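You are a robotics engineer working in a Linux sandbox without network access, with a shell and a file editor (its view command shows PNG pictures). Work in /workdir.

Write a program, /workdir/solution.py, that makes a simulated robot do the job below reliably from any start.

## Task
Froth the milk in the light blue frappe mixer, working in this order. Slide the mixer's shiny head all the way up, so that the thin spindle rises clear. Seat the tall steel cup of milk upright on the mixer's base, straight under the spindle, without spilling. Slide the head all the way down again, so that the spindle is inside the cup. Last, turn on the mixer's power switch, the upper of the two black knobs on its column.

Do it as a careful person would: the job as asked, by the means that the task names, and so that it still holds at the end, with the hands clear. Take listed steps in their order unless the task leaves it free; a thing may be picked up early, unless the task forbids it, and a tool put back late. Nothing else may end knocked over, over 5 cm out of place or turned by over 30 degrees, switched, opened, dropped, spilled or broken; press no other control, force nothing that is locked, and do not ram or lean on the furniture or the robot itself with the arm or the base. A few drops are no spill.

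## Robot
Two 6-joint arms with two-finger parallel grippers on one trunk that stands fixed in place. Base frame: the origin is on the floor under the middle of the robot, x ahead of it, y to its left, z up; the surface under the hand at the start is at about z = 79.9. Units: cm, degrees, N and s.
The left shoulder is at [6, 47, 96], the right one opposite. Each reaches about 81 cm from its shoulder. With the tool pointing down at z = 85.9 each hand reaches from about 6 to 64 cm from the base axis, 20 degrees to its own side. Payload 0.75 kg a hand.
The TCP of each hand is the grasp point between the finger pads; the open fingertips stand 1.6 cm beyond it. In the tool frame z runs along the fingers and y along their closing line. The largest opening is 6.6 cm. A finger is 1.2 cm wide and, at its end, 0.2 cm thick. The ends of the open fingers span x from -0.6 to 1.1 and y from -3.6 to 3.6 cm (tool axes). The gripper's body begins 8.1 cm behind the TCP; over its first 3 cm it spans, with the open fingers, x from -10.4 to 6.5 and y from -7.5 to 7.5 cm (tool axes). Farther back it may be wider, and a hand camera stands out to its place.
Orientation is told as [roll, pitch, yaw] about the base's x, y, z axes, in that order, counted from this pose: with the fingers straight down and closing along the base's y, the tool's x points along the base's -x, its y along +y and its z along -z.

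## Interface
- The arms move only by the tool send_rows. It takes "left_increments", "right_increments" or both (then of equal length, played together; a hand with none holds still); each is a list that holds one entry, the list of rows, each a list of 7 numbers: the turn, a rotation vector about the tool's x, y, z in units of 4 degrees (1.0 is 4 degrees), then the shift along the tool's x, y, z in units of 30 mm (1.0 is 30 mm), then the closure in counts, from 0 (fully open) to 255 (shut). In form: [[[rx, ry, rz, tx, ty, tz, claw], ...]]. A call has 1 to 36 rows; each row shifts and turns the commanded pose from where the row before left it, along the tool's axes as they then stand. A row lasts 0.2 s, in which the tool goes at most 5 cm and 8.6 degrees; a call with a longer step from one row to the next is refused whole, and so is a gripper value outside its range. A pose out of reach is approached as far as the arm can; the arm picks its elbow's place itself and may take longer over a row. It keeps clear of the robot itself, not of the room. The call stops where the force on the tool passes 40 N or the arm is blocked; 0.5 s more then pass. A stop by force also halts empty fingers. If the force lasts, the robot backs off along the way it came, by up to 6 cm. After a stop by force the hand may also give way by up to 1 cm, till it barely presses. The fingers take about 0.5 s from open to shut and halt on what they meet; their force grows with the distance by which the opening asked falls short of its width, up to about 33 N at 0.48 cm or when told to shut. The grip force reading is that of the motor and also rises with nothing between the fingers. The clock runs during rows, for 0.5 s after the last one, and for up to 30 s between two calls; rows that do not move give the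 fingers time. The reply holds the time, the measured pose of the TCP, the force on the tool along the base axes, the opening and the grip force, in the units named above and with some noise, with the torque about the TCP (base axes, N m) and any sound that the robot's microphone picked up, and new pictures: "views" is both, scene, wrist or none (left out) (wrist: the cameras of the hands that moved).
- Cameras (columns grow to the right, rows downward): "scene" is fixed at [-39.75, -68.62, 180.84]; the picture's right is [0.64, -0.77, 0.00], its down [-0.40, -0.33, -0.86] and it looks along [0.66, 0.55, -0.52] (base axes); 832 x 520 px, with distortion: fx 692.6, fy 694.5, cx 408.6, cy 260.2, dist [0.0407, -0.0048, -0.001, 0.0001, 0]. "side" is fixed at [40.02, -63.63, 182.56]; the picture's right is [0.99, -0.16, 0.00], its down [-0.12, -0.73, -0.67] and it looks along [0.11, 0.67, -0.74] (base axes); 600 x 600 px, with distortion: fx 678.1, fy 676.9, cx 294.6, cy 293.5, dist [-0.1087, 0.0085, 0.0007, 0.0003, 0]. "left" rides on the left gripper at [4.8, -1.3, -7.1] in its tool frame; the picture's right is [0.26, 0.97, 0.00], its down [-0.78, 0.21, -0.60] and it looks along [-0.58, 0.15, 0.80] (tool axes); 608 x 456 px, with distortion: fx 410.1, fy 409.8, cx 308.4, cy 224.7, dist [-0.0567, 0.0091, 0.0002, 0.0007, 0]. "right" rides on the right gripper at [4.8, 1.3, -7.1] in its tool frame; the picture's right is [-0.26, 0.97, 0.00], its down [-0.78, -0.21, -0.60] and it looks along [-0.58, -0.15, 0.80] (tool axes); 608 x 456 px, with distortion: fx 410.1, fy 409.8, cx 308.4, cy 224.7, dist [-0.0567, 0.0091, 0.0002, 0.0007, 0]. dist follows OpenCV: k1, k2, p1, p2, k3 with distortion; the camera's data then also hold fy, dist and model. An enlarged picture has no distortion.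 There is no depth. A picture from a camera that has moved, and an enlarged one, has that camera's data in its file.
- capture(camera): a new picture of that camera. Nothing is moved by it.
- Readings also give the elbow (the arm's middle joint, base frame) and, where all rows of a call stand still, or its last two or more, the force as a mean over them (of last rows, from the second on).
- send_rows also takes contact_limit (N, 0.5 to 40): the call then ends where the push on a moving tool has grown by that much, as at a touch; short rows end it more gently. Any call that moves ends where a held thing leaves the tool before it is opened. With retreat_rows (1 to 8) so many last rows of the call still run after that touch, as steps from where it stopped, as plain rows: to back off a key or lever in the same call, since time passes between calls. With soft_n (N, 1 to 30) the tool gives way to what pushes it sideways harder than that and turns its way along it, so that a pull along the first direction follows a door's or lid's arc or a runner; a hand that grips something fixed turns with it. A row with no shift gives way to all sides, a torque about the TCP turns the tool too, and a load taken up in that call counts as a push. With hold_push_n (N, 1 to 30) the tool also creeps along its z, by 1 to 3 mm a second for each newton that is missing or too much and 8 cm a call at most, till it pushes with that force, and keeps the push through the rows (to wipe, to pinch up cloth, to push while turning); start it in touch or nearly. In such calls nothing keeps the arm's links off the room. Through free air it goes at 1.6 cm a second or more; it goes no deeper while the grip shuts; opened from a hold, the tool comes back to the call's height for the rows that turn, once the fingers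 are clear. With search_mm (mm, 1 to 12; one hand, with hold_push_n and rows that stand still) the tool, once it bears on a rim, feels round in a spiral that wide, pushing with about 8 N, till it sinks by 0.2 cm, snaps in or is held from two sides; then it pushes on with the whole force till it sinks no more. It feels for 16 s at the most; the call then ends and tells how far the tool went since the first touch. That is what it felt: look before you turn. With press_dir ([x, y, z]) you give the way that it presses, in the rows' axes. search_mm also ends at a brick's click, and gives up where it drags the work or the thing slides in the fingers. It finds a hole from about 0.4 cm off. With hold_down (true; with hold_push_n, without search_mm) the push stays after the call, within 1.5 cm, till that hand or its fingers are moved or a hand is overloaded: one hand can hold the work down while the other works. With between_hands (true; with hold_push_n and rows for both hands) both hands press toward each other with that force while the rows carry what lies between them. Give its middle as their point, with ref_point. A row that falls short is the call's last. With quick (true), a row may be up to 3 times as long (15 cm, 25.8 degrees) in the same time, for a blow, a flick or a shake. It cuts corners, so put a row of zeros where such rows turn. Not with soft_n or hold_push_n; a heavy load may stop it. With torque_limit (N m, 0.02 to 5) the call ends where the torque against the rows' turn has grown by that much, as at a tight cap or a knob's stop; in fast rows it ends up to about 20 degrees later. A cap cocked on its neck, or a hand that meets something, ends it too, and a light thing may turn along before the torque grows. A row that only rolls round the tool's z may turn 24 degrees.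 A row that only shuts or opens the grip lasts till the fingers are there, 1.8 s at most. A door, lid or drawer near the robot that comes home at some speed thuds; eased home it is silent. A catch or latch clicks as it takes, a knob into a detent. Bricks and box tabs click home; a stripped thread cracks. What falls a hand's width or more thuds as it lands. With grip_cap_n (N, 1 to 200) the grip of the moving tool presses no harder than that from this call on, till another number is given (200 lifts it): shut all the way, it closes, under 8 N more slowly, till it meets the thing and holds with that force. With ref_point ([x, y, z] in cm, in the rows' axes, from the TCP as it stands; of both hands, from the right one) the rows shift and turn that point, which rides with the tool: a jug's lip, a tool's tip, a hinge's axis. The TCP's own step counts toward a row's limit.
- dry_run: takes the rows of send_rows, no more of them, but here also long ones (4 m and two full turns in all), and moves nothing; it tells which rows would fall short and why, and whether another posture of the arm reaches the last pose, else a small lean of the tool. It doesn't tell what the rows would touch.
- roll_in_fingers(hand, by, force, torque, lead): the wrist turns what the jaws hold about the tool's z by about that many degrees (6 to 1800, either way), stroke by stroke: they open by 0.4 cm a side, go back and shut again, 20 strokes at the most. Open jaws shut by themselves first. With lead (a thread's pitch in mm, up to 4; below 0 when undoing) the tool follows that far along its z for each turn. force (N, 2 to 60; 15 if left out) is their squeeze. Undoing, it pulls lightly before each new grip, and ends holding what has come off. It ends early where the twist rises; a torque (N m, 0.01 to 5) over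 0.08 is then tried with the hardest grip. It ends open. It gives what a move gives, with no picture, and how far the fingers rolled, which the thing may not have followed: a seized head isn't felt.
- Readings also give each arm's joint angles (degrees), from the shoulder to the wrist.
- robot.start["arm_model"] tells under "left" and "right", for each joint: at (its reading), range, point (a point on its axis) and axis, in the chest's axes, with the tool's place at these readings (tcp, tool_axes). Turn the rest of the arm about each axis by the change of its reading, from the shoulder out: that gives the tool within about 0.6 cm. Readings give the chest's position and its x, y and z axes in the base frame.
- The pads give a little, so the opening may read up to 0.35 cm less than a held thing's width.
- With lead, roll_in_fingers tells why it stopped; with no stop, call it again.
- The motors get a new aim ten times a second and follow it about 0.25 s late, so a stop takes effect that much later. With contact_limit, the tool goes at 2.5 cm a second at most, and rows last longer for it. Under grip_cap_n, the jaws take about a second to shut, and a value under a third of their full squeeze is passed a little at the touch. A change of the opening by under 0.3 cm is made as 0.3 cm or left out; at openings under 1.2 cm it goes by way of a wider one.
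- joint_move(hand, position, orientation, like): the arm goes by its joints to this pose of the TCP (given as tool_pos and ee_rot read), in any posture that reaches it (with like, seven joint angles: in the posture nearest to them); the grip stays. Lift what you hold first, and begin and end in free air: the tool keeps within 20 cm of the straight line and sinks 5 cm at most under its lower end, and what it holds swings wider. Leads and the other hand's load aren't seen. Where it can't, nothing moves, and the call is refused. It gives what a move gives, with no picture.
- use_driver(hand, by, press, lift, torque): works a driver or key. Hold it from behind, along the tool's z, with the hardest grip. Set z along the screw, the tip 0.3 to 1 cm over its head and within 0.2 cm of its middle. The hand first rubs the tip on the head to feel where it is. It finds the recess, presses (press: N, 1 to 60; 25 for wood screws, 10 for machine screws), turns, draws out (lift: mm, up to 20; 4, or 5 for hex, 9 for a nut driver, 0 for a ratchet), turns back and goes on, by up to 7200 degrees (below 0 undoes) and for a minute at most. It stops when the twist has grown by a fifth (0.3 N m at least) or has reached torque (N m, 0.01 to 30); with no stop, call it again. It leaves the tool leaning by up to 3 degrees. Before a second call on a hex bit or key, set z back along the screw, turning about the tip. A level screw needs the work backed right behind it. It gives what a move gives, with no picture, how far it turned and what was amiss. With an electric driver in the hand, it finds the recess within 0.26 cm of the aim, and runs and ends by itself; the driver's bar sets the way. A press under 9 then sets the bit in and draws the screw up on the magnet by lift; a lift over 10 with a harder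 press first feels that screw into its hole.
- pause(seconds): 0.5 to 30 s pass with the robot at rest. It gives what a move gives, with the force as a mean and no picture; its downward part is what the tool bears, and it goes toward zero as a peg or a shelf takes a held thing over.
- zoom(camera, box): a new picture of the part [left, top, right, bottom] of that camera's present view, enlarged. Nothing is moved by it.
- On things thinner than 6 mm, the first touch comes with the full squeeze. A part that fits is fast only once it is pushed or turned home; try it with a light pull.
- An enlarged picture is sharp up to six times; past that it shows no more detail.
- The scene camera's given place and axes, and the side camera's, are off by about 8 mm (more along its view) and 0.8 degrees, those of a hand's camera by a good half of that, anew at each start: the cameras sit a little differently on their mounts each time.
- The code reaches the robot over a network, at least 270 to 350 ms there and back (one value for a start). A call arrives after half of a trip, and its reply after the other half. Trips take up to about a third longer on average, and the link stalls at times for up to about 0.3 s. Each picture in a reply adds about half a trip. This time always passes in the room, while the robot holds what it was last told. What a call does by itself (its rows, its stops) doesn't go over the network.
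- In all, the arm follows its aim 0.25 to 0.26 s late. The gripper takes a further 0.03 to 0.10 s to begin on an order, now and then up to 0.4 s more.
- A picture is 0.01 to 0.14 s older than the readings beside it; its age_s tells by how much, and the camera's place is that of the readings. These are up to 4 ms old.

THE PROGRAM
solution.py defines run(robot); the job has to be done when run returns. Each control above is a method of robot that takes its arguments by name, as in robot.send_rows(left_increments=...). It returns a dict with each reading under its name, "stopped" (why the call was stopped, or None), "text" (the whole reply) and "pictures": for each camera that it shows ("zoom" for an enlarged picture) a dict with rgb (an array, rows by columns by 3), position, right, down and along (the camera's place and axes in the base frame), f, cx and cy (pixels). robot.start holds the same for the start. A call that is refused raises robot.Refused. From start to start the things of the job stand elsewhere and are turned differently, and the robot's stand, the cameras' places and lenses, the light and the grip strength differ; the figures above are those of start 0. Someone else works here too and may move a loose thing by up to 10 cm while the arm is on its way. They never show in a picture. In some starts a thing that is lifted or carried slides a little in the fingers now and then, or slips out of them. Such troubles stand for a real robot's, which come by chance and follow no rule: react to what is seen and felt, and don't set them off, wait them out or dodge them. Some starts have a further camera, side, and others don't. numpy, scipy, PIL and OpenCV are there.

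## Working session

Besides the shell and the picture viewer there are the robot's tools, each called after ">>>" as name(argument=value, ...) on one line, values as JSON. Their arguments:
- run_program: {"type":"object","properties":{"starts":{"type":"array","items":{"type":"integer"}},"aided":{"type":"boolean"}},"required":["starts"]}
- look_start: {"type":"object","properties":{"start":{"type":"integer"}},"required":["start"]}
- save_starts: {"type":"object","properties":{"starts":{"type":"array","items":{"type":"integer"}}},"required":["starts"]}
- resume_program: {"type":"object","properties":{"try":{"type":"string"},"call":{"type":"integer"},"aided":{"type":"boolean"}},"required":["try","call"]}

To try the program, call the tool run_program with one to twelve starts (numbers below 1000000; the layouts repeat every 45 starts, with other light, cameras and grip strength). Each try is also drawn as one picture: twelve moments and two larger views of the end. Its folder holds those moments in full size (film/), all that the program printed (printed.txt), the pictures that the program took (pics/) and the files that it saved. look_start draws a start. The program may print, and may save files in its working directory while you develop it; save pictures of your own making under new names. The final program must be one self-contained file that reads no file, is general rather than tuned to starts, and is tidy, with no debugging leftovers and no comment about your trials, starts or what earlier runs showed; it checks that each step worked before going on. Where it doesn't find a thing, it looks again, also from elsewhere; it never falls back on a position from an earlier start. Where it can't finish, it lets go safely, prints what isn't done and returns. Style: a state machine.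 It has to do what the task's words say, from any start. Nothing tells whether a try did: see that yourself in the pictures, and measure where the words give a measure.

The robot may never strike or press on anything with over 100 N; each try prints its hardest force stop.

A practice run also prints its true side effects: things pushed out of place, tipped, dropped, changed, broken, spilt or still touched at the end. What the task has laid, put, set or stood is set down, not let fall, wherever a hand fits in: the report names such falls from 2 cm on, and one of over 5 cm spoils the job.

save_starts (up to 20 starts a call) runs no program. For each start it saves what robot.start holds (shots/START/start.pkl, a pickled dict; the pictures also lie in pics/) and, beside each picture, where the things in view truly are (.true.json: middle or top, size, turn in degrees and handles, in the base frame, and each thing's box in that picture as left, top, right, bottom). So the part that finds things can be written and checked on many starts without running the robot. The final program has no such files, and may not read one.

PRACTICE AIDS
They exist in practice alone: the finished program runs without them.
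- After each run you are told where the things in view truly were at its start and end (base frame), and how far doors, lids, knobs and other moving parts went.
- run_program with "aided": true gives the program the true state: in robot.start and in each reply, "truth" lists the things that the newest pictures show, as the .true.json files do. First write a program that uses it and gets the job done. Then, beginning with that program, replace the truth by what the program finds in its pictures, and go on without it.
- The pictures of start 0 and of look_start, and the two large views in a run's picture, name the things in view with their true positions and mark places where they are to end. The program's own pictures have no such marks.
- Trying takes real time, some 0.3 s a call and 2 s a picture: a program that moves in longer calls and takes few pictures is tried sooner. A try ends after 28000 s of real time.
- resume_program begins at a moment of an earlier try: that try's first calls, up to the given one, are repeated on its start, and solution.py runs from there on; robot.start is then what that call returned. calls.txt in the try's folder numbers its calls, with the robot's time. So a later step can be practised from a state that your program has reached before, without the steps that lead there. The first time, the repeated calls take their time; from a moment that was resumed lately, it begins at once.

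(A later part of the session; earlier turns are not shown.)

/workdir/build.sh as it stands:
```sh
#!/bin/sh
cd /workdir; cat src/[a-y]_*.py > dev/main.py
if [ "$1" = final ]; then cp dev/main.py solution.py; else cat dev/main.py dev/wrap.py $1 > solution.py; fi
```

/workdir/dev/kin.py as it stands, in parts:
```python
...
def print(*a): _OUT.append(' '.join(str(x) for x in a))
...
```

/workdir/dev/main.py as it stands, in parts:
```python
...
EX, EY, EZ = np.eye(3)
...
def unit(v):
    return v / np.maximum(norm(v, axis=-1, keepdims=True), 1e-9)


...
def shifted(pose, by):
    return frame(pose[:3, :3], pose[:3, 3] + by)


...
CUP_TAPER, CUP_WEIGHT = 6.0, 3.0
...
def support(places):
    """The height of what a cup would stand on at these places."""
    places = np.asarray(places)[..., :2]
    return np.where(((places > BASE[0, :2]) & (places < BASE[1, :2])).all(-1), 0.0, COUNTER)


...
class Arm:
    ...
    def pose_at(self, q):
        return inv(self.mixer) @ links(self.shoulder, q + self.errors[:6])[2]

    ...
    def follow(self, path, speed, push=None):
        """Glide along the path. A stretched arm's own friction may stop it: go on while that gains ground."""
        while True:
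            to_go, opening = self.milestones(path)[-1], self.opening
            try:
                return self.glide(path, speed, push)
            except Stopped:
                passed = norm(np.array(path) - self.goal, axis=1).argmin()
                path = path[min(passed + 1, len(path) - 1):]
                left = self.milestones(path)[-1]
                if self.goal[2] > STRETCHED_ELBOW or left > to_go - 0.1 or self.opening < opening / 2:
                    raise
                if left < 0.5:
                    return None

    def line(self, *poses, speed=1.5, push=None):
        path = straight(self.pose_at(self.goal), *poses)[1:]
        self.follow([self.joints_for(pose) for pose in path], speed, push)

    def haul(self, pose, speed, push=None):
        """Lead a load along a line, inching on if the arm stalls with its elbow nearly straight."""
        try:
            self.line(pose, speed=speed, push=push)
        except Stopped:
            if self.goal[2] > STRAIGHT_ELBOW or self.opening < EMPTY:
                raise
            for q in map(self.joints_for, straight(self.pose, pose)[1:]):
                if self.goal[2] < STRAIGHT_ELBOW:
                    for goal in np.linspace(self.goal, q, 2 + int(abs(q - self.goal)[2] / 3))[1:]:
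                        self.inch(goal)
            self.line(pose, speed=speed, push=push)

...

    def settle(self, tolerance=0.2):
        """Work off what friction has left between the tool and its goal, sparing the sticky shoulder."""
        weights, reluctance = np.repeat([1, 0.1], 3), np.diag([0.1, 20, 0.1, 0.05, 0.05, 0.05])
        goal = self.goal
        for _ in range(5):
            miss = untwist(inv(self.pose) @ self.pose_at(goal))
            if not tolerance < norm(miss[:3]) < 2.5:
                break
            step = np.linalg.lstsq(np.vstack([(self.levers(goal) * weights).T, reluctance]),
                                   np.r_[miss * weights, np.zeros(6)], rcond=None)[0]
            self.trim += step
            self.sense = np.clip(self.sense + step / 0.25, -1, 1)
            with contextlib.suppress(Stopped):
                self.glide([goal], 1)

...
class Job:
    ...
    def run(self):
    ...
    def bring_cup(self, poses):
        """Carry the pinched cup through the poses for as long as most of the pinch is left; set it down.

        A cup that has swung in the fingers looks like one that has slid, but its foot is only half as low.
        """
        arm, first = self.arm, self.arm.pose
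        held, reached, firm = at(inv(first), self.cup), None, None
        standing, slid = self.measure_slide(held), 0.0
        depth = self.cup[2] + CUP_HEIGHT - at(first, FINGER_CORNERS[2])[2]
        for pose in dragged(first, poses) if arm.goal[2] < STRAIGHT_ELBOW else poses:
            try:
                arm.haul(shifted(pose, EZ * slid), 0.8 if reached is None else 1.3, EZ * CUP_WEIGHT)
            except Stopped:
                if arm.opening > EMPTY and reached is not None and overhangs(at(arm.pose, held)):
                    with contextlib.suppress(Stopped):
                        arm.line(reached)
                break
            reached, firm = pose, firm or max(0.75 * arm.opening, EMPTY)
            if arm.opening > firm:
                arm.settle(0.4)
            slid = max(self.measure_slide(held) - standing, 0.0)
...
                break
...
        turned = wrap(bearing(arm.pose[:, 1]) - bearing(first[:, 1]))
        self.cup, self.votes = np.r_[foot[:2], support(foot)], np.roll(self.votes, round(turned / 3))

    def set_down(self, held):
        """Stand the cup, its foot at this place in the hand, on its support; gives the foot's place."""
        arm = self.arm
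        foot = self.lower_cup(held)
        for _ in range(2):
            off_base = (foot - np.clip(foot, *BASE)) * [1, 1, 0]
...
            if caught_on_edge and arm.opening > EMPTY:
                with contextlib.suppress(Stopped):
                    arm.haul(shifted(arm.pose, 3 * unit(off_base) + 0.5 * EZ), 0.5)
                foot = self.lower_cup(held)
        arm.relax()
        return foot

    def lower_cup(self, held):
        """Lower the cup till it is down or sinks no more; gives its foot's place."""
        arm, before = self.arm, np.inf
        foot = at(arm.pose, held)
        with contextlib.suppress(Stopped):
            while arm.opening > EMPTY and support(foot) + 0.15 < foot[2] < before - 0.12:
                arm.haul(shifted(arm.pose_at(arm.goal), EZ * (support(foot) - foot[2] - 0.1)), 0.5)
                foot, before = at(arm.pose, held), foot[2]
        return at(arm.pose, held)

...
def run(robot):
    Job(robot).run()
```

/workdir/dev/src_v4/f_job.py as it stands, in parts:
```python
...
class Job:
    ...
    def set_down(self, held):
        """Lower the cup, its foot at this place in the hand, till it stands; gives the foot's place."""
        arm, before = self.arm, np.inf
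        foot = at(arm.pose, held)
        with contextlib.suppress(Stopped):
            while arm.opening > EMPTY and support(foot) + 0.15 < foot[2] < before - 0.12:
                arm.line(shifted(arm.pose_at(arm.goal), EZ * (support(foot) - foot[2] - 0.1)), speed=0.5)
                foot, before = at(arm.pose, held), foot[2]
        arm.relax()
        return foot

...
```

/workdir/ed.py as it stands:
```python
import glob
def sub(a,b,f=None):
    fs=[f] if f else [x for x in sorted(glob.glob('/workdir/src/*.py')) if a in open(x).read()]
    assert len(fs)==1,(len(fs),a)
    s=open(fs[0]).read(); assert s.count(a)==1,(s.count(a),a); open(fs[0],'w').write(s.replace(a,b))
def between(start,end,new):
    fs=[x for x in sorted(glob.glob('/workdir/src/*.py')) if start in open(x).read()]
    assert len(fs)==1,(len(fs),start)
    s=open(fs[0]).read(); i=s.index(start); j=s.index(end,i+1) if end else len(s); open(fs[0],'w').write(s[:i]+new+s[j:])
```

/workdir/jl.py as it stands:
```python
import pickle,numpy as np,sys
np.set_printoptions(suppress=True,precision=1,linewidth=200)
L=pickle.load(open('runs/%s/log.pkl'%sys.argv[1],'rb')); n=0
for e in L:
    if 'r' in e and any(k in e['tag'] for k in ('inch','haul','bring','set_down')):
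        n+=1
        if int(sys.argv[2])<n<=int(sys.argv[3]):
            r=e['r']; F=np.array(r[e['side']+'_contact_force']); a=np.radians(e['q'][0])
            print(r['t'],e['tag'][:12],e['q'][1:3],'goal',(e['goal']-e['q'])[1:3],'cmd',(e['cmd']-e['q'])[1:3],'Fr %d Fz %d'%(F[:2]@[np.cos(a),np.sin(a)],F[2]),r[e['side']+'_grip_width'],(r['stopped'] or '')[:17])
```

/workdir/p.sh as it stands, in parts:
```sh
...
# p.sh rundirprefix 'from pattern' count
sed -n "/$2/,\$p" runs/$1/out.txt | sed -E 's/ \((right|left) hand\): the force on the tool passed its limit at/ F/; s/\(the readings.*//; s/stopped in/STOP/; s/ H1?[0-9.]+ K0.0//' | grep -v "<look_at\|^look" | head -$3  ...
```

>>> run_program(starts=[2028,3,2022], aided=true)

```text
start 2028: the program ran to its end; ended at 354 s after 173 calls; force stops 0; side effects: none; picture: runs/065_start2028/film.png
truly, at the start (base frame, cm): mixer head middle [61.8, -4.3, 107.5], slid to 12.0 (shut 0.0, open 12.0); tall mixer cup middle [64.6, 11.9, 86.4], turned -58.0 degrees; mixer cup stand top [60.8, -4.4, 83.6], turned -88.0 degrees; power switch of the frappe mixer middle [70.0, -13.6, 106.1], turned to 0.0 degrees (shut 0.0, open 90.0); juicer cover middle [47.6, 51.0, 118.1], turned to 0.0 degrees (shut 0.0, open 95.0); sparkling water key middle [51.7, -47.7, 115.1], slid to -0.0 (shut 0.0, open 0.4); still water key middle [51.3, -37.7, 115.1], slid to -0.0 (shut 0.0, open 0.4); juicer start key middle [47.7, 48.3, 132.6], slid to -0.0 (shut 0.0, open 0.4); power switch of the orange juicer middle [47.3, 37.2, 132.6], turned to 90.0 degrees (shut 0.0, open 90.0); right squeezing drum middle [57.8, 44.6, 119.6], turned to -0.0 degrees (shut 0.0, open 360.0); left squeezing drum middle [57.3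, 58.6, 119.6], turned to -0.0 degrees (shut 0.0, open 360.0); peel drawer middle [53.6, 61.4, 89.1], slid to 0.0 (shut 0.0, open 11.0); power switch of the cream whipper middle [54.0, -78.1, 100.6], turned to 90.0 degrees (shut 0.0, open 90.0); white-lidded ginseng canister middle [28.1, 80.7, 88.8], turned -88.0 degrees
truly, at the end (base frame, cm): mixer head middle [61.8, -4.3, 107.5], slid to 12.0 (shut 0.0, open 12.0); tall mixer cup middle [58.3, 11.9, 86.4], turned -144.0 degrees; mixer cup stand top [60.8, -4.4, 83.6], turned -88.0 degrees; power switch of the frappe mixer middle [70.0, -13.6, 106.1], turned to 0.0 degrees (shut 0.0, open 90.0); juicer cover middle [47.6, 51.0, 118.1], turned to 0.0 degrees (shut 0.0, open 95.0); sparkling water key middle [51.7, -47.7, 115.1], slid to -0.0 (shut 0.0, open 0.4); still water key middle [51.3, -37.7, 115.1], slid to -0.0 (shut 0.0, open 0.4); juicer start key middle [47.7, 48.3, 132.6], slid to -0.0 (shut 0.0, open 0.4); power switch of the orange juicer middle [47.3, 37.2, 132.6], turned to 90.0 degrees (shut 0.0, open 90.0); right squeezing drum middle [57.8, 44.6, 119.6], turned to -0.0 degrees (shut 0.0, open 360.0); left squeezing drum middle [57.3, 58.6, 119.6], turned to -0.0 degrees (shut 0.0, open 360.0); peel drawer middle [53.6, 61.4, 89.1], slid to 0.0 (shut 0.0, open 11.0); power switch of the cream whipper middle [54.0, -78.1, 100.6], turned to 90.0 degrees (shut 0.0, open 90.0); white-lidded ginseng canister middle [28.1, 80.7, 88.8], turned -88.0 degrees
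truly, parts that move: mixer head slides from 0 (shut) to 120 (open) mm: 120 at the start, 120 to 120 on the way, 120 at the end; power switch of the frappe mixer turns from 0 (shut) to 90 (open) degrees: 0 at the start, 0 to 0 on the way, 0 at the end; juicer cover turns from 0 (shut) to 95 (open) degrees: 0 at the start, 0 to 0 on the way, 0 at the end; sparkling water key slides from 0 (shut) to 4 (open) mm: -0 at the start, -0 to -0 on the way, -0 at the end; still water key slides from 0 (shut) to 4 (open) mm: -0 at the start, -0 to -0 on the way, -0 at the end; juicer start key slides from 0 (shut) to 4 (open) mm: -0 at the start, -0 to -0 on the way, -0 at the end; power switch of the orange juicer turns from 0 (shut) to 90 (open) degrees: 90 at the start, 90 to 90 on the way, 90 at the end; right squeezing drum turns from 0 (shut) to 360 (open) degrees: -0 at the start, -0 to -0 on the way, -0 at the end
in [-6.4 14.6] d60.7 0; 
out [-2.7 13.1] d64.5 1; out [11.4 14.9] d75.1 1; in [ 0.1 15.5] d65.3 1; 
out [ 0.7 16. ] d65.4 2; out [ 8.  15.7] d71.7 3; in [-3.3 15.3] d62.6 3; 
[0, 0, 0, 0, 0, 0, 0, 0, 0] stops 3

start 3: the program ran to its end; ended at 371 s after 186 calls; force stops 7, the hardest at 40 N; side effects: none; picture: runs/065_start3/film.png
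truly, at the start (base frame, cm): mixer head middle [61.8, -4.3, 106.8], slid to 12.0 (shut 0.0, open 12.0); tall mixer cup middle [64.6, 11.9, 85.7], turned -58.0 degrees; mixer cup stand top [60.8, -4.4, 82.9], turned -88.0 degrees; power switch of the frappe mixer middle [70.0, -13.6, 105.4], turned to 0.0 degrees (shut 0.0, open 90.0); juicer cover middle [47.6, 51.0, 117.4], turned to 0.0 degrees (shut 0.0, open 95.0); sparkling water key middle [51.7, -47.7, 114.4], slid to -0.0 (shut 0.0, open 0.4); still water key middle [51.3, -37.7, 114.4], slid to -0.0 (shut 0.0, open 0.4); juicer start key middle [47.7, 48.3, 131.9], slid to -0.0 (shut 0.0, open 0.4); power switch of the orange juicer middle [47.3, 37.2, 131.9], turned to 90.0 degrees (shut 0.0, open 90.0); right squeezing drum middle [57.8, 44.6, 118.9], turned to -0.0 degrees (shut 0.0, open 360.0); left squeezing drum middle [57.3, 58.6, 118.9], turned to -0.0 degrees (shut 0.0, open 360.0); soda gas valve middle [66.9, -58.2, 113.9], turned to 0.0 degrees (shut 0.0, open 180.0); peel drawer middle [53.6, 61.4, 88.4], slid to 0.0 (shut 0.0, open 11.0); power switch of the cream whipper middle [54.0, -78.1, 99.9], turned to 90.0 degrees (shut 0.0, open 90.0); white-lidded ginseng canister middle [28.1, 80.7, 88.1], turned -88.0 degrees
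truly, at the end (base frame, cm): mixer head middle [61.8, -4.3, 106.8], slid to 12.0 (shut 0.0, open 12.0); tall mixer cup middle [63.2, 13.0, 85.7], turned -144.0 degrees; mixer cup stand top [60.8, -4.4, 82.9], turned -88.0 degrees; power switch of the frappe mixer middle [70.0, -13.6, 105.4], turned to 0.0 degrees (shut 0.0, open 90.0); juicer cover middle [47.6, 51.0, 117.4], turned to 0.0 degrees (shut 0.0, open 95.0); sparkling water key middle [51.7, -47.7, 114.4], slid to -0.0 (shut 0.0, open 0.4); still water key middle [51.3, -37.7, 114.4], slid to -0.0 (shut 0.0, open 0.4); juicer start key middle [47.7, 48.3, 131.9], slid to -0.0 (shut 0.0, open 0.4); power switch of the orange juicer middle [47.3, 37.2, 131.9], turned to 90.0 degrees (shut 0.0, open 90.0); right squeezing drum middle [57.8, 44.6, 118.9], turned to -0.0 degrees (shut 0.0, open 360.0); left squeezing drum middle [57.3, 58.6, 118.9], turned to -0.0 degrees (shut 0.0, open 360.0); soda gas valve middle [66.9, -58.2, 113.9], turned to 0.0 degrees (shut 0.0, open 180.0); peel drawer middle [53.6, 61.4, 88.4], slid to 0.0 (shut 0.0, open 11.0); power switch of the cream whipper middle [54.0, -78.1, 99.9], turned to 90.0 degrees (shut 0.0, open 90.0); white-lidded ginseng canister middle [28.1, 80.7, 88.1], turned -88.0 degrees
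truly, parts that move: mixer head slides from 0 (shut) to 120 (open) mm: 120 at the start, 120 to 120 on the way, 120 at the end; power switch of the frappe mixer turns from 0 (shut) to 90 (open) degrees: 0 at the start, 0 to 0 on the way, 0 at the end; juicer cover turns from 0 (shut) to 95 (open) degrees: 0 at the start, 0 to 0 on the way, 0 at the end; sparkling water key slides from 0 (shut) to 4 (open) mm: -0 at the start, -0 to -0 on the way, -0 at the end; still water key slides from 0 (shut) to 4 (open) mm: -0 at the start, -0 to -0 on the way, -0 at the end; juicer start key slides from 0 (shut) to 4 (open) mm: -0 at the start, -0 to -0 on the way, -0 at the end; power switch of the orange juicer turns from 0 (shut) to 90 (open) degrees: 90 at the start, 90 to 90 on the way, 90 at the end; right squeezing drum turns from 0 (shut) to 360 (open) degrees: -0 at the start, -0 to -0 on the way, -0 at the end
in [-0.3 13.9] d65.8 0; 
out [ 9.5 15.3] d73.2 0; in [-3.1 16.1] d62.2 0; 
out [-0.4 15.9] d64.6 1; out [12.3 17.3] d74.7 3; in [13.  16.4] d75.7 8; in [ 1.7 16.3] d66.1 8; 
[0, 0, 0, 0, 0, 0, 0, 0, 0] stops 8

start 2022: the program ran to its end; ended at 348 s after 171 calls; force stops 0; side effects: none; picture: runs/065_start2022/film.png
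truly, at the start (base frame, cm): mixer head middle [66.0, -4.3, 106.6], slid to 12.0 (shut 0.0, open 12.0); tall mixer cup middle [59.5, 11.9, 85.5], turned 115.0 degrees; mixer cup stand top [65.0, -4.3, 82.8], turned -86.0 degrees; power switch of the frappe mixer middle [74.5, -13.2, 105.3], turned to 0.0 degrees (shut 0.0, open 90.0); juicer cover middle [49.6, 50.4, 117.2], turned to 0.0 degrees (shut 0.0, open 95.0); juicer start key middle [49.7, 47.7, 131.8], slid to -0.0 (shut 0.0, open 0.4); power switch of the orange juicer middle [49.8, 36.7, 131.8], turned to 90.0 degrees (shut 0.0, open 90.0); sparkling water key middle [57.6, -48.0, 114.3], slid to -0.0 (shut 0.0, open 0.4); still water key middle [56.9, -38.0, 114.3], slid to -0.0 (shut 0.0, open 0.4); right squeezing drum middle [60.0, 44.4, 118.8], turned to -0.0 degrees (shut 0.0, open 360.0); left squeezing drum middle [59.0, 58.4, 118.8], turned to -0.0 degrees (shut 0.0, open 360.0); peel drawer middle [55.2, 61.1, 88.2], slid to 0.0 (shut 0.0, open 11.0); white-lidded ginseng canister middle [28.9, 79.3, 88.0], turned -86.0 degrees
truly, at the end (base frame, cm): mixer head middle [66.0, -4.3, 106.6], slid to 12.0 (shut 0.0, open 12.0); tall mixer cup middle [61.7, 9.5, 85.5], turned 115.0 degrees; mixer cup stand top [65.0, -4.3, 82.8], turned -86.0 degrees; power switch of the frappe mixer middle [74.5, -13.2, 105.3], turned to 0.0 degrees (shut 0.0, open 90.0); juicer cover middle [49.6, 50.4, 117.2], turned to 0.0 degrees (shut 0.0, open 95.0); juicer start key middle [49.7, 47.7, 131.8], slid to -0.0 (shut 0.0, open 0.4); power switch of the orange juicer middle [49.8, 36.7, 131.8], turned to 90.0 degrees (shut 0.0, open 90.0); sparkling water key middle [57.6, -48.0, 114.3], slid to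 -0.0 (shut 0.0, open 0.4); still water key middle [56.9, -38.0, 114.3], slid to -0.0 (shut 0.0, open 0.4); right squeezing drum middle [60.0, 44.4, 118.8], turned to -0.0 degrees (shut 0.0, open 360.0); left squeezing drum middle [59.0, 58.4, 118.8], turned to -0.0 degrees (shut 0.0, open 360.0); peel drawer middle [55.2, 61.1, 88.2], slid to 0.0 (shut 0.0, open 11.0); white-lidded ginseng canister middle [28.9, 79.3, 88.0], turned -86.0 degrees
truly, parts that move: mixer head slides from 0 (shut) to 120 (open) mm: 120 at the start, 120 to 120 on the way, 120 at the end; power switch of the frappe mixer turns from 0 (shut) to 90 (open) degrees: 0 at the start, 0 to 0 on the way, 0 at the end; juicer cover turns from 0 (shut) to 95 (open) degrees: 0 at the start, 0 to 0 on the way, 0 at the end; juicer start key slides from 0 (shut) to 4 (open) mm: -0 at the start, -0 to -0 on the way, -0 at the end; power switch of the orange juicer turns from 0 (shut) to 90 (open) degrees: 90 at the start, 90 to 90 on the way, 90 at the end; sparkling water key slides from 0 (shut) to 4 (open) mm: -0 at the start, -0 to -0 on the way, -0 at the end; still water key slides from 0 (shut) to 4 (open) mm: -0 at the start, -0 to -0 on the way, -0 at the end; right squeezing drum turns from 0 (shut) to 360 (open) degrees: -0 at the start, -0 to -0 on the way, -0 at the end
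out [ 1.9 14.3] d70.9 0; in [-9.8 13.7] d62.2 0; 
out [ 6.8 16.6] d73.7 0; in [-5.1 15.6] d64.5 0; 
out [ 9.4 16.6] d76.0 0; in [-2.9 15.6] d66.2 0; 
[0, 0, 0, 0, 0, 0, 0, 0, 0] stops 0
```

```bash
cd /workdir && for s in 2028 3; do echo "## $s"; grep -E "stopped" runs/065_start$s/out.txt | sed -E 's/stopped in row ([0-9]+)[^:]*: (.{18}).*/STOP\1 \2/; s/ K0.0//; s/ H[0-9.-]+//; s/ e \[[^]]*\]//' | cut -c1-150; done; python3 - <<'E'
import subprocess
out=subprocess.run('python3 jl.py 065_start3 0 200',shell=True,capture_output=True,text=True).stdout.split('\n')
i=[k for k,l in enumerate(out) if 'stopped' in l]
print('\n'.join(out[i[1]:][:24]))
E
```

```text
## 2028
114.6 l line<haul [-3. 13.1 11.1] F [2 -1 2] w 0.0 q [-33 33 76 -31 26 25] C[-2.8 12.9 -2.8] t3 h68 STOP7 the held thing lef
248.4 l line<haul [-0.2 18.7 11.5] F [4 -4 0] w 0.0 q [-44 40 70 67 52 -93] C[0.7 16. -2.9] t0 h52 STOP6 the held thing lef
286.1 l line<haul [7.5 13.9 11.1] F [0 -1 -1] w 0.0 q [-32 49 50 5 27 -20] C[8. 15.8 -2.9] t0 h20 STOP13 the held thing lef
## 3
212.4 l line<haul [0. 14.6 11. ] F [-3 2 -1] w 0.0 q [-31 35 77 -40 19 33] C[-0.3 16. -3. ] t0 h42 STOP8 the held thing lef
260.1 l line<carry_cup [10. 14.1 9.5] F [-27 15 -2] w 2.86 q [-29 57 38 -5 31 -10] C[12.4 17.3 -3. ] t0 h25 STOP3 the force on the t
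261.7 l line<carry_cup [9.8 14.3 9.8] F [-26 16 -1] w 2.86 q [-29 56 40 -5 31 -10] C[12.4 17.3 -3. ] t0 h24 STOP4 the force on the t
295.8 l line<haul [10.7 14.5 9.2] F [-34 20 -5] w 0.48 q [-29 60 33 -4 35 -10] C[12.2 17.1 -2.7] t0 h22 STOP4 the force on the t
298.8 l inch<haul [11. 14.2 9.8] F [-1 0 -1] w 0.48 q [-29 60 33 -6 33 -8] C[12.8 16.7 -2.1] t2 h21 STOP6 the force on the t
305.5 l line<carry_cup [10.9 14.3 9.7] F [-30 15 -2] w 2.79 q [-29 59 36 -8 30 -7] C[13.1 16.4 -3. ] t0 h19 STOP4 the force on the t
307.0 l line<carry_cup [10.7 14.3 10.2] F [-31 16 -2] w 2.79 q [-29 58 38 -8 30 -7] C[13. 16.4 -3. ] t0 h19 STOP4 the force on the t
308.6 l line<carry_cup [10.5 14.5 10.4] F [-30 16 -1] w 2.79 q [-29 56 40 -8 29 -6] C[13. 16.4 -3. ] t0 h19 STOP4 the force on the t
295.8 line<haul [59.8 33.4] goal [0. 0.] cmd [-1.5  0. ] Fr -39 Fz -5 0.48 stopped in row 4 
298.8 inch<haul [59.8 33.2] goal [0. 0.] cmd [-1.5  0. ] Fr 0 Fz 0 0.48 stopped in row 6 
300.6 line<haul [60.2 34. ] goal [-0.1  0.4] cmd [-0.7  0.5] Fr 9 Fz 5 0.48 
302.3 relax<set_do [60.2 34.2] goal [ 0.  -0.2] cmd [-1.4 -0.4] Fr 33 Fz 4 0.48 
343.8 line<haul [41.7 71.7] goal [-0.1  0.2] cmd [-3.3  0.5] Fr 25 Fz -8 0.31 
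346.7 line<haul [34.4 83.3] goal [-0.2 -0.3] cmd [-3.2 -0.1] Fr 20 Fz -10 0.24 
349.3 line<haul [35.1 83.5] goal [0.2 0. ] cmd [-0.2  0.3] Fr 2 Fz 4 0.24 
350.9 line<haul [35.3 83.7] goal [0.5 0. ] cmd [0.1 0.3] Fr 4 Fz 6 0.24 
352.5 relax<set_do [35.4 83.5] goal [-0.1  0.2] cmd [-1.3  0. ] Fr 0 Fz -1 0.24 
```

```bash
cd /workdir && python3 - <<'E'
from ed import *
between("    def haul(self, pose, speed","    def settle(self","")
sub("arm.haul(shifted(pose, EZ * slid), 0.8 if reached is None else 1.3, EZ * CUP_WEIGHT)","arm.line(shifted(pose, EZ * slid), speed=0.7 if reached is None else 1.3, push=EZ * CUP_WEIGHT)")
sub("arm.haul(shifted(arm.pose_at(arm.goal), EZ * (support(foot) - foot[2] - 0.1)), 0.5)","arm.line(shifted(arm.pose_at(arm.goal), EZ * (support(foot) - foot[2] - 0.1)), speed=0.5)")
sub("arm.haul(shifted(arm.pose, 3 * unit(off_base) + 0.5 * EZ), 0.5)","arm.line(shifted(arm.pose, 3 * unit(off_base) + 0.5 * EZ), speed=0.5)")
sub('''                if left < 0.5:
                    return None
''','''                if left < 0.5:
                    return None
                speed = max(speed / 2, 0.3)
''')
E
./build.sh; awk 'length>110' dev/main.py; python3 sim.py "list(range(45))+list(range(10000,10045))+list(range(20000,20045))" v > v/sim.txt; tail -1 v/sim.txt; python3 - <<'E'
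import re,collections
for lo in (0,10000,20000):
    w=[m[2] for l in open('/workdir/v/sim.txt') for m in [re.search(r' (\d+) cup .* h\d+ (\S+) q2',l)] if m and lo<=int(m[1])<lo+100]
    print(sorted(collections.Counter(x.replace('s','') for x in w).items()))
E
grep Could v/sim.txt | cut -c1-170
```

```text
                arm.line(shifted(pose, EZ * slid), speed=0.7 if reached is None else 1.3, push=EZ * CUP_WEIGHT)
134 of 135
[('l37r54', 1), ('l42r50', 1), ('l42r54', 2), ('l46r54', 1), ('l50', 2), ('l50r54', 2), ('l54', 4), ('l54r50', 1), ('l54r54', 3), ('l58', 5), ('l58r50', 2), ('l58r54', 12), ('l65r50', 1), ('r50', 3), ('r54', 5)]
[('l31r54', 1), ('l37r54', 2), ('l42r54', 2), ('l46r50', 1), ('l50', 2), ('l50r54', 4), ('l54', 7), ('l54r50', 3), ('l54r54', 3), ('l58', 1), ('l58r50', 1), ('l58r54', 8), ('l65r50', 1), ('r42', 1), ('r50', 1), ('r54', 7)]
[('None', 1), ('l31r54', 1), ('l37r54', 1), ('l46r54', 2), ('l50', 2), ('l50r54', 1), ('l54', 8), ('l54r50', 3), ('l54r54', 1), ('l58', 1), ('l58r50', 1), ('l58r54', 14), ('l65r50', 1), ('r50', 2), ('r54', 6)]
M[ 72. -15.] y5 20041 cup [ 0. 15.] h67 None q2 0 1s [] Could not put the cup on the base: the cup is out of reach. Not done: 
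```

```bash
cd /workdir && python3 - <<'E'
from ed import *
sub('''            try:
                arm.line(shifted(pose, EZ * slid), speed=0.7 if reached is None else 1.3, push=EZ * CUP_WEIGHT)
''','''            speed = 0.7 if reached is None else 1.3
            try:
                arm.line(shifted(pose, EZ * slid), speed=speed, push=EZ * CUP_WEIGHT)
''')
E
./build.sh; awk 'length>110' dev/main.py; grep -E " [0-9]{1,2} cup" v/sim.txt | sed -E 's/.* ([0-9]+) cup (\[.*\]) h[0-9]+ (\S+) q2 ([0-9]+).*/\4 \1 \2 \3/' | sort -n | head -14; sed -n '/def bring_cup/,/def seat_cup/p' src/f_job.py
```

```text
50 27 [-26.  20.] l58r50
50 5 [ 8. 19.] l42r54
51 3 [ 5. 15.] l50r54
52 21 [-0. 15.] l54r54
52 31 [-23.  24.] r50
52 37 [ 0. 26.] l46r54
52 41 [-7. 20.] l42r50
52 44 [-22.   6.] r54
53 10 [-3. 28.] l42r54
53 24 [-16.  11.] l54
53 35 [-0. 23.] l54r54
53 38 [-10.  30.] l58r54
54 14 [-9. 29.] l58r54
54 17 [-21.  14.] r54
    def bring_cup(self, poses):
        """Carry the pinched cup through the poses for as long as most of the pinch is left; set it down.

        A cup that has swung in the fingers looks like one that has slid, but its foot is only half as low.
        """
        arm, first = self.arm, self.arm.pose
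        held, reached, firm = at(inv(first), self.cup), None, None
        standing, slid = self.measure_slide(held), 0.0
        depth = self.cup[2] + CUP_HEIGHT - at(first, FINGER_CORNERS[2])[2]
        for pose in dragged(first, poses) if arm.goal[2] < STRAIGHT_ELBOW else poses:
            speed = 0.7 if reached is None else 1.3
            try:
                arm.line(shifted(pose, EZ * slid), speed=speed, push=EZ * CUP_WEIGHT)
            except Stopped:
                if arm.opening > EMPTY and reached is not None and overhangs(at(arm.pose, held)):
                    with contextlib.suppress(Stopped):
                        arm.line(reached)
                break
            reached, firm = pose, firm or max(0.75 * arm.opening, EMPTY)
            if arm.opening > firm:
                arm.settle(0.4)
            slid = max(self.measure_slide(held) - standing, 0.0)
            if arm.opening <= firm or slid > max(SLIDE_TOLERANCE, 0.4 * depth):
                break
        foot = self.set_down(at(inv(first), self.cup - EZ * slid / 2))
        turned = wrap(bearing(arm.pose[:, 1]) - bearing(first[:, 1]))
        self.cup, self.votes = np.r_[foot[:2], support(foot)], np.roll(self.votes, round(turned / 3))

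    def set_down(self, held):
        """Stand the cup, its foot at this place in the hand, on its support; gives the foot's place."""
        arm = self.arm
        foot = self.lower_cup(held)
        for _ in range(2):
            off_base = (foot - np.clip(foot, *BASE)) * [1, 1, 0]
            caught_on_edge = foot[2] > COUNTER + 1 and 0 < norm(off_base) < CUP_RADIUS + 6
            if caught_on_edge and arm.opening > EMPTY:
                with contextlib.suppress(Stopped):
                    arm.line(shifted(arm.pose, 3 * unit(off_base) + 0.5 * EZ), speed=0.5)
                foot = self.lower_cup(held)
        arm.relax()
        return foot

    def lower_cup(self, held):
        """Lower the cup till it is down or sinks no more; gives its foot's place."""
        arm, before = self.arm, np.inf
        foot = at(arm.pose, held)
        with contextlib.suppress(Stopped):
            while arm.opening > EMPTY and support(foot) + 0.15 < foot[2] < before - 0.12:
                arm.line(shifted(arm.pose_at(arm.goal), EZ * (support(foot) - foot[2] - 0.1)), speed=0.5)
                foot, before = at(arm.pose, held), foot[2]
        return at(arm.pose, held)

    def seat_cup(self):
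```

>>> run_program(starts=[4503,4505,4521,4537,4541,4548])

```text
start 4503: the program ran to its end; ended at 326 s after 145 calls; force stops 0; side effects: none; picture: runs/066_start4503/film.png
truly, at the start (base frame, cm): mixer head middle [61.8, -4.3, 107.7], slid to 12.0 (shut 0.0, open 12.0); tall mixer cup middle [64.6, 11.9, 86.6], turned -58.0 degrees; mixer cup stand top [60.8, -4.4, 83.9], turned -88.0 degrees; power switch of the frappe mixer middle [70.0, -13.6, 106.4], turned to 0.0 degrees (shut 0.0, open 90.0); juicer cover middle [47.6, 51.0, 118.3], turned to 0.0 degrees (shut 0.0, open 95.0); sparkling water key middle [51.7, -47.7, 115.4], slid to -0.0 (shut 0.0, open 0.4); still water key middle [51.3, -37.7, 115.4], slid to -0.0 (shut 0.0, open 0.4); juicer start key middle [47.7, 48.3, 132.9], slid to -0.0 (shut 0.0, open 0.4); power switch of the orange juicer middle [47.3, 37.2, 132.9], turned to 90.0 degrees (shut 0.0, open 90.0); right squeezing drum middle [57.8, 44.6, 119.9], turned to -0.0 degrees (shut 0.0, open 360.0); left squeezing drum middle [57.3, 58.6, 119.9], turned to -0.0 degrees (shut 0.0, open 360.0); peel drawer middle [53.6, 61.4, 89.3], slid to 0.0 (shut 0.0, open 11.0); power switch of the cream whipper middle [54.0, -78.1, 100.9], turned to 90.0 degrees (shut 0.0, open 90.0); white-lidded ginseng canister middle [28.1, 80.7, 89.1], turned -88.0 degrees
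truly, at the end (base frame, cm): mixer head middle [61.8, -4.3, 107.7], slid to 12.0 (shut 0.0, open 12.0); tall mixer cup middle [62.1, -3.2, 89.6], turned -140.0 degrees; mixer cup stand top [60.8, -4.4, 83.9], turned -88.0 degrees; power switch of the frappe mixer middle [70.0, -13.6, 106.4], turned to 90.0 degrees (shut 0.0, open 90.0); juicer cover middle [47.6, 51.0, 118.3], turned to 0.0 degrees (shut 0.0, open 95.0); sparkling water key middle [51.7, -47.7, 115.4], slid to -0.0 (shut 0.0, open 0.4); still water key middle [51.3, -37.7, 115.4], slid to -0.0 (shut 0.0, open 0.4); juicer start key middle [47.7, 48.3, 132.9], slid to -0.0 (shut 0.0, open 0.4); power switch of the orange juicer middle [47.3, 37.2, 132.9], turned to 90.0 degrees (shut 0.0, open 90.0); right squeezing drum middle [57.8, 44.6, 119.9], turned to -0.0 degrees (shut 0.0, open 360.0); left squeezing drum middle [57.3, 58.6, 119.9], turned to -0.0 degrees (shut 0.0, open 360.0); peel drawer middle [53.6, 61.4, 89.3], slid to 0.0 (shut 0.0, open 11.0); power switch of the cream whipper middle [54.0, -78.1, 100.9], turned to 90.0 degrees (shut 0.0, open 90.0); white-lidded ginseng canister middle [28.1, 80.7, 89.1], turned -88.0 degrees
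truly, parts that move: mixer head slides from 0 (shut) to 120 (open) mm: 120 at the start, -0 to 120 on the way, 120 at the end; power switch of the frappe mixer turns from 0 (shut) to 90 (open) degrees: 0 at the start, 0 to 90 on the way, 90 at the end; juicer cover turns from 0 (shut) to 95 (open) degrees: 0 at the start, 0 to 0 on the way, 0 at the end; sparkling water key slides from 0 (shut) to 4 (open) mm: -0 at the start, -0 to -0 on the way, -0 at the end; still water key slides from 0 (shut) to 4 (open) mm: -0 at the start, -0 to -0 on the way, -0 at the end; juicer start key slides from 0 (shut) to 4 (open) mm: -0 at the start, -0 to -0 on the way, -0 at the end; power switch of the orange juicer turns from 0 (shut) to 90 (open) degrees: 90 at the start, 90 to 90 on the way, 90 at the end; right squeezing drum turns from 0 (shut) to 360 (open) degrees: -0 at the start, -0 to -0 on the way, -0 at the end
Done: the cup is seated, the head is down and the power is on.
[1, 1, 1, 2, 2, 1, 2, 1, 0] stops 0

start 4505: the program ran to its end; ended at 413 s after 188 calls; force stops 0; side effects: none; picture: runs/066_start4505/film.png
truly, at the start (base frame, cm): mixer head middle [63.1, -3.0, 107.4], slid to 12.0 (shut 0.0, open 12.0); tall mixer cup middle [72.3, 14.6, 86.3], turned 142.0 degrees; mixer cup stand top [62.1, -2.9, 83.5], turned -93.0 degrees; power switch of the frappe mixer middle [70.4, -12.9, 106.0], turned to 0.0 degrees (shut 0.0, open 90.0); sparkling water key middle [49.3, -45.3, 115.0], slid to -0.0 (shut 0.0, open 0.4); still water key middle [49.8, -35.3, 115.0], slid to -0.0 (shut 0.0, open 0.4); juicer cover middle [53.7, 53.4, 118.0], turned to 0.0 degrees (shut 0.0, open 95.0); power switch of the orange juicer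 middle [52.2, 39.7, 132.5], turned to 90.0 degrees (shut 0.0, open 90.0); juicer start key middle [53.5, 50.6, 132.5], slid to -0.0 (shut 0.0, open 0.4); right squeezing drum middle [63.3, 46.1, 119.5], turned to -0.0 degrees (shut 0.0, open 360.0); soda gas valve middle [63.5, -57.1, 114.5], turned to 0.0 degrees (shut 0.0, open 180.0); left squeezing drum middle [64.0, 60.1, 119.5], turned to -0.0 degrees (shut 0.0, open 360.0); power switch of the cream whipper middle [48.9, -75.8, 100.5], turned to 90.0 degrees (shut 0.0, open 90.0); peel drawer middle [60.6, 63.3, 89.0], slid to 0.0 (shut 0.0, open 11.0)
truly, at the end (base frame, cm): mixer head middle [63.1, -3.0, 107.4], slid to 12.0 (shut 0.0, open 12.0); tall mixer cup middle [63.1, -4.4, 89.3], turned 126.0 degrees; mixer cup stand top [62.1, -2.9, 83.5], turned -93.0 degrees; power switch of the frappe mixer middle [70.4, -12.9, 106.0], turned to 90.0 degrees (shut 0.0, open 90.0); sparkling water key middle [49.3, -45.3, 115.0], slid to -0.0 (shut 0.0, open 0.4); still water key middle [49.8, -35.3, 115.0], slid to -0.0 (shut 0.0, open 0.4); juicer cover middle [53.7, 53.4, 118.0], turned to 0.0 degrees (shut 0.0, open 95.0); power switch of the orange juicer middle [52.2, 39.7, 132.5], turned to 90.0 degrees (shut 0.0, open 90.0); juicer start key middle [53.5, 50.6, 132.5], slid to -0.0 (shut 0.0, open 0.4); right squeezing drum middle [63.3, 46.1, 119.5], turned to -0.0 degrees (shut 0.0, open 360.0); soda gas valve middle [63.5, -57.1, 114.5], turned to 0.0 degrees (shut 0.0, open 180.0); left squeezing drum middle [64.0, 60.1, 119.5], turned to -0.0 degrees (shut 0.0, open 360.0); power switch of the cream whipper middle [48.9, -75.8, 100.5], turned to 90.0 degrees (shut 0.0, open 90.0); peel drawer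 middle [60.6, 63.3, 89.0], slid to 0.0 (shut 0.0, open 11.0)
truly, parts that move: mixer head slides from 0 (shut) to 120 (open) mm: 120 at the start, -0 to 120 on the way, 120 at the end; power switch of the frappe mixer turns from 0 (shut) to 90 (open) degrees: 0 at the start, 0 to 90 on the way, 90 at the end; sparkling water key slides from 0 (shut) to 4 (open) mm: -0 at the start, -0 to -0 on the way, -0 at the end; still water key slides from 0 (shut) to 4 (open) mm: -0 at the start, -0 to -0 on the way, -0 at the end; juicer cover turns from 0 (shut) to 95 (open) degrees: 0 at the start, 0 to 0 on the way, 0 at the end; power switch of the orange juicer turns from 0 (shut) to 90 (open) degrees: 90 at the start, 90 to 90 on the way, 90 at the end; juicer start key slides from 0 (shut) to 4 (open) mm: -0 at the start, -0 to -0 on the way, -0 at the end; right squeezing drum turns from 0 (shut) to 360 (open) degrees: -0 at the start, -0 to -0 on the way, -0 at the end
Done: the cup is seated, the head is down and the power is on.
[1, 1, 1, 4, 2, 1, 2, 1, 0] stops 1

start 4521: the program ran to its end; ended at 369 s after 173 calls; force stops 2, the hardest at 40 N; side effects: none; picture: runs/066_start4521/film.png
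truly, at the start (base frame, cm): mixer head middle [63.7, -1.8, 106.4], slid to 12.0 (shut 0.0, open 12.0); tall mixer cup middle [61.4, 12.4, 85.3], turned 15.0 degrees; mixer cup stand top [62.7, -1.8, 82.6], turned -91.0 degrees; power switch of the frappe mixer middle [71.4, -11.5, 105.1], turned to 0.0 degrees (shut 0.0, open 90.0); sparkling water key middle [51.3, -44.6, 114.1], slid to -0.0 (shut 0.0, open 0.4); juicer cover middle [52.4, 54.2, 117.0], turned to 0.0 degrees (shut 0.0, open 95.0); still water key middle [51.5, -34.6, 114.1], slid to -0.0 (shut 0.0, open 0.4); power switch of the orange juicer middle [51.3, 40.5, 131.6], turned to 90.0 degrees (shut 0.0, open 90.0); juicer start key middle [52.3, 51.4, 131.6], slid to -0.0 (shut 0.0, open 0.4); left squeezing drum middle [62.5, 61.2, 118.6], turned to -0.0 degrees (shut 0.0, open 360.0); soda gas valve middle [65.9, -55.9, 113.6], turned to 0.0 degrees (shut 0.0, open 180.0); power switch of the cream whipper middle [52.0, -75.1, 99.6], turned to 90.0 degrees (shut 0.0, open 90.0); peel drawer middle [59.0, 64.3, 88.0], slid to 0.0 (shut 0.0, open 11.0)
truly, at the end (base frame, cm): mixer head middle [63.7, -1.8, 106.4], slid to 12.0 (shut 0.0, open 12.0); tall mixer cup middle [61.1, -2.4, 88.3], turned 23.0 degrees; mixer cup stand top [62.7, -1.8, 82.6], turned -91.0 degrees; power switch of the frappe mixer middle [71.4, -11.5, 105.1], turned to 89.5 degrees (shut 0.0, open 90.0); sparkling water key middle [51.3, -44.6, 114.1], slid to -0.0 (shut 0.0, open 0.4); juicer cover middle [52.4, 54.2, 117.0], turned to 0.0 degrees (shut 0.0, open 95.0); still water key middle [51.5, -34.6, 114.1], slid to -0.0 (shut 0.0, open 0.4); power switch of the orange juicer middle [51.3, 40.5, 131.6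], turned to 90.0 degrees (shut 0.0, open 90.0); juicer start key middle [52.3, 51.4, 131.6], slid to -0.0 (shut 0.0, open 0.4); left squeezing drum middle [62.5, 61.2, 118.6], turned to -0.0 degrees (shut 0.0, open 360.0); soda gas valve middle [65.9, -55.9, 113.6], turned to 0.0 degrees (shut 0.0, open 180.0); power switch of the cream whipper middle [52.0, -75.1, 99.6], turned to 90.0 degrees (shut 0.0, open 90.0); peel drawer middle [59.0, 64.3, 88.0], slid to 0.0 (shut 0.0, open 11.0)
truly, parts that move: mixer head slides from 0 (shut) to 120 (open) mm: 120 at the start, -0 to 120 on the way, 120 at the end; power switch of the frappe mixer turns from 0 (shut) to 90 (open) degrees: 0 at the start, 0 to 90 on the way, 89.5 at the end; sparkling water key slides from 0 (shut) to 4 (open) mm: -0 at the start, -0 to -0 on the way, -0 at the end; juicer cover turns from 0 (shut) to 95 (open) degrees: 0 at the start, 0 to 0 on the way, 0 at the end; still water key slides from 0 (shut) to 4 (open) mm: -0 at the start, -0 to -0 on the way, -0 at the end; power switch of the orange juicer turns from 0 (shut) to 90 (open) degrees: 90 at the start, 90 to 90 on the way, 90 at the end; juicer start key slides from 0 (shut) to 4 (open) mm: -0 at the start, -0 to -0 on the way, -0 at the end; left squeezing drum turns from 0 (shut) to 360 (open) degrees: -0 at the start, -0 to -0 on the way, -0 at the end
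Done: the cup is seated, the head is down and the power is on.
[1, 1, 1, 4, 2, 1, 2, 1, 0] stops 2

start 4537: the program ran to its end; ended at 312 s after 135 calls; force stops 0; side effects: none; picture: runs/066_start4537/film.png
truly, at the start (base frame, cm): mixer head middle [66.8, -11.0, 106.7], slid to 12.0 (shut 0.0, open 12.0); tall mixer cup middle [66.3, 13.6, 85.6], turned 46.0 degrees; mixer cup stand top [65.8, -10.9, 82.8], turned -94.0 degrees; power switch of the frappe mixer middle [74.0, -21.0, 105.3], turned to 0.0 degrees (shut 0.0, open 90.0); still water key middle [53.2, -43.2, 114.3], slid to -0.0 (shut 0.0, open 0.4); juicer cover middle [57.8, 45.4, 117.3], turned to 0.0 degrees (shut 0.0, open 95.0); power switch of the orange juicer middle [56.2, 31.8, 131.8], turned to 90.0 degrees (shut 0.0, open 90.0); white-lidded ginseng canister middle [41.2, 76.8, 88.0], turned -94.0 degrees
truly, at the end (base frame, cm): mixer head middle [66.8, -11.0, 106.7], slid to 12.0 (shut 0.0, open 12.0); tall mixer cup middle [64.2, -10.4, 88.6], turned -25.0 degrees; power switch of the frappe mixer middle [74.0, -21.0, 105.3], turned to 89.6 degrees (shut 0.0, open 90.0); still water key middle [53.2, -43.2, 114.3], slid to -0.0 (shut 0.0, open 0.4); juicer cover middle [57.8, 45.4, 117.3], turned to 0.0 degrees (shut 0.0, open 95.0); power switch of the orange juicer middle [56.2, 31.8, 131.8], turned to 90.0 degrees (shut 0.0, open 90.0)
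truly, parts that move: mixer head slides from 0 (shut) to 120 (open) mm: 120 at the start, -0 to 120 on the way, 120 at the end; power switch of the frappe mixer turns from 0 (shut) to 90 (open) degrees: 0 at the start, 0 to 90 on the way, 89.6 at the end; still water key slides from 0 (shut) to 4 (open) mm: -0 at the start, -0 to -0 on the way, -0 at the end; juicer cover turns from 0 (shut) to 95 (open) degrees: 0 at the start, 0 to 0 on the way, 0 at the end; power switch of the orange juicer turns from 0 (shut) to 90 (open) degrees: 90 at the start, 90 to 90 on the way, 90 at the end; mixer spindle turns from 0 (shut) to 360 (open) degrees: 0 at the start, 0 to 23347.8 on the way, 23347.8 at the end; mixer speed knob turns from 0 (shut) to 90 (open) degrees: 0 at the start, 0 to 0 on the way, 0 at the end; sparkling water key slides from 0 (shut) to 4 (open) mm: -0 at the start, -0 to -0 on the way, -0 at the end
Done: the cup is seated, the head is down and the power is on.
[1, 1, 1, 2, 2, 1, 2, 1, 0] stops 0

start 4541: the program ran to its end; ended at 339 s after 144 calls; force stops 0; side effects: none; picture: runs/066_start4541/film.png
truly, at the start (base frame, cm): mixer head middle [73.2, -14.6, 106.7], slid to 12.0 (shut 0.0, open 12.0); tall mixer cup middle [64.7, 4.6, 85.5], turned 177.0 degrees; mixer cup stand top [72.2, -14.7, 82.8], turned -84.0 degrees; power switch of the frappe mixer middle [82.0, -23.2, 105.3], turned to 0.0 degrees (shut 0.0, open 90.0); juicer cover middle [55.2, 39.7, 117.3], turned to 0.0 degrees (shut 0.0, open 95.0); juicer start key middle [55.5, 36.9, 131.8], slid to -0.0 (shut 0.0, open 0.4); left squeezing drum middle [64.4, 47.9, 118.8], turned to -0.0 degrees (shut 0.0, open 360.0); white-lidded ginseng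 canister middle [33.8, 67.9, 88.0], turned -84.0 degrees; still water key middle [65.1, -48.5, 114.3], slid to -0.0 (shut 0.0, open 0.4); power switch of the orange juicer middle [55.9, 25.9, 131.8], turned to 90.0 degrees (shut 0.0, open 90.0); right squeezing drum middle [65.8, 34.0, 118.8], turned to -0.0 degrees (shut 0.0, open 360.0); peel drawer middle [60.5, 50.5, 88.3], slid to 0.0 (shut 0.0, open 11.0); mixer rinse key middle [52.0, 81.3, 103.0], slid to -0.0 (shut 0.0, open 0.4)
truly, at the end (base frame, cm): mixer head middle [73.2, -14.6, 106.7], slid to 12.0 (shut 0.0, open 12.0); tall mixer cup middle [73.5, -15.6, 88.5], turned 140.0 degrees; mixer cup stand top [72.2, -14.7, 82.8], turned -84.0 degrees; power switch of the frappe mixer middle [82.0, -23.2, 105.3], turned to 90.0 degrees (shut 0.0, open 90.0); juicer cover middle [55.2, 39.7, 117.3], turned to 0.0 degrees (shut 0.0, open 95.0); juicer start key middle [55.5, 36.9, 131.8], slid to -0.0 (shut 0.0, open 0.4); left squeezing drum middle [64.4, 47.9, 118.8], turned to -0.0 degrees (shut 0.0, open 360.0); still water key middle [65.1, -48.5, 114.3], slid to -0.0 (shut 0.0, open 0.4); white-lidded ginseng canister middle [33.8, 67.9, 88.0], turned -84.0 degrees; power switch of the orange juicer middle [55.9, 25.9, 131.8], turned to 90.0 degrees (shut 0.0, open 90.0); right squeezing drum middle [65.8, 34.0, 118.8], turned to -0.0 degrees (shut 0.0, open 360.0); peel drawer middle [60.5, 50.5, 88.3], slid to 0.0 (shut 0.0, open 11.0); mixer rinse key middle [52.0, 81.3, 103.0], slid to -0.0 (shut 0.0, open 0.4)
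truly, parts that move: mixer head slides from 0 (shut) to 120 (open) mm: 120 at the start, -0 to 120 on the way, 120 at the end; power switch of the frappe mixer turns from 0 (shut) to 90 (open) degrees: 0 at the start, 0 to 90 on the way, 90 at the end; juicer cover turns from 0 (shut) to 95 (open) degrees: 0 at the start, 0 to 0 on the way, 0 at the end; juicer start key slides from 0 (shut) to 4 (open) mm: -0 at the start, -0 to -0 on the way, -0 at the end; left squeezing drum turns from 0 (shut) to 360 (open) degrees: -0 at the start, -0 to -0 on the way, -0 at the end; still water key slides from 0 (shut) to 4 (open) mm: -0 at the start, -0 to -0 on the way, -0 at the end; power switch of the orange juicer turns from 0 (shut) to 90 (open) degrees: 90 at the start, 90 to 90 on the way, 90 at the end; right squeezing drum turns from 0 (shut) to 360 (open) degrees: -0 at the start, -0 to -0 on the way, -0 at the end
Done: the cup is seated, the head is down and the power is on.
[1, 1, 1, 2, 2, 1, 2, 1, 0] stops 0

start 4548: the program ran to its end; ended at 333 s after 145 calls; force stops 0; side effects: none; picture: runs/066_start4548/film.png
truly, at the start (base frame, cm): mixer head middle [61.8, -4.3, 107.0], slid to 12.0 (shut 0.0, open 12.0); tall mixer cup middle [64.6, 11.9, 85.9], turned -58.0 degrees; mixer cup stand top [60.8, -4.4, 83.1], turned -88.0 degrees; power switch of the frappe mixer middle [70.0, -13.6, 105.6], turned to 0.0 degrees (shut 0.0, open 90.0); juicer cover middle [47.6, 51.0, 117.6], turned to 0.0 degrees (shut 0.0, open 95.0); sparkling water key middle [51.7, -47.7, 114.6], slid to -0.0 (shut 0.0, open 0.4); still water key middle [51.3, -37.7, 114.6], slid to -0.0 (shut 0.0, open 0.4); juicer start key middle [47.7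, 48.3, 132.1], slid to -0.0 (shut 0.0, open 0.4); power switch of the orange juicer middle [47.3, 37.2, 132.1], turned to 90.0 degrees (shut 0.0, open 90.0); left squeezing drum middle [57.3, 58.6, 119.1], turned to -0.0 degrees (shut 0.0, open 360.0); peel drawer middle [53.6, 61.4, 88.6], slid to 0.0 (shut 0.0, open 11.0); power switch of the cream whipper middle [54.0, -78.1, 100.1], turned to 90.0 degrees (shut 0.0, open 90.0); white-lidded ginseng canister middle [28.1, 80.7, 88.3], turned -88.0 degrees
truly, at the end (base frame, cm): mixer head middle [61.8, -4.3, 107.0], slid to 12.0 (shut 0.0, open 12.0); tall mixer cup middle [62.1, -3.1, 88.9], turned -141.0 degrees; mixer cup stand top [60.8, -4.4, 83.1], turned -88.0 degrees; power switch of the frappe mixer middle [70.0, -13.6, 105.6], turned to 89.6 degrees (shut 0.0, open 90.0); juicer cover middle [47.6, 51.0, 117.6], turned to 0.0 degrees (shut 0.0, open 95.0); sparkling water key middle [51.7, -47.7, 114.6], slid to -0.0 (shut 0.0, open 0.4); still water key middle [51.3, -37.7, 114.6], slid to -0.0 (shut 0.0, open 0.4); juicer start key middle [47.7, 48.3, 132.1], slid to -0.0 (shut 0.0, open 0.4); power switch of the orange juicer middle [47.3, 37.2, 132.1], turned to 90.0 degrees (shut 0.0, open 90.0); left squeezing drum middle [57.3, 58.6, 119.1], turned to -0.0 degrees (shut 0.0, open 360.0); peel drawer middle [53.6, 61.4, 88.6], slid to 0.0 (shut 0.0, open 11.0); power switch of the cream whipper middle [54.0, -78.1, 100.1], turned to 90.0 degrees (shut 0.0, open 90.0); white-lidded ginseng canister middle [28.1, 80.7, 88.3], turned -88.0 degrees
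truly, parts that move: mixer head slides from 0 (shut) to 120 (open) mm: 120 at the start, 0 to 120 on the way, 120 at the end; power switch of the frappe mixer turns from 0 (shut) to 90 (open) degrees: 0 at the start, 0 to 90 on the way, 89.6 at the end; juicer cover turns from 0 (shut) to 95 (open) degrees: 0 at the start, 0 to 0 on the way, 0 at the end; sparkling water key slides from 0 (shut) to 4 (open) mm: -0 at the start, -0 to -0 on the way, -0 at the end; still water key slides from 0 (shut) to 4 (open) mm: -0 at the start, -0 to -0 on the way, -0 at the end; juicer start key slides from 0 (shut) to 4 (open) mm: -0 at the start, -0 to -0 on the way, -0 at the end; power switch of the orange juicer turns from 0 (shut) to 90 (open) degrees: 90 at the start, 90 to 90 on the way, 90 at the end; left squeezing drum turns from 0 (shut) to 360 (open) degrees: -0 at the start, -0 to -0 on the way, -0 at the end
Done: the cup is seated, the head is down and the power is on.
[1, 1, 1, 2, 2, 1, 2, 1, 0] stops 0
```

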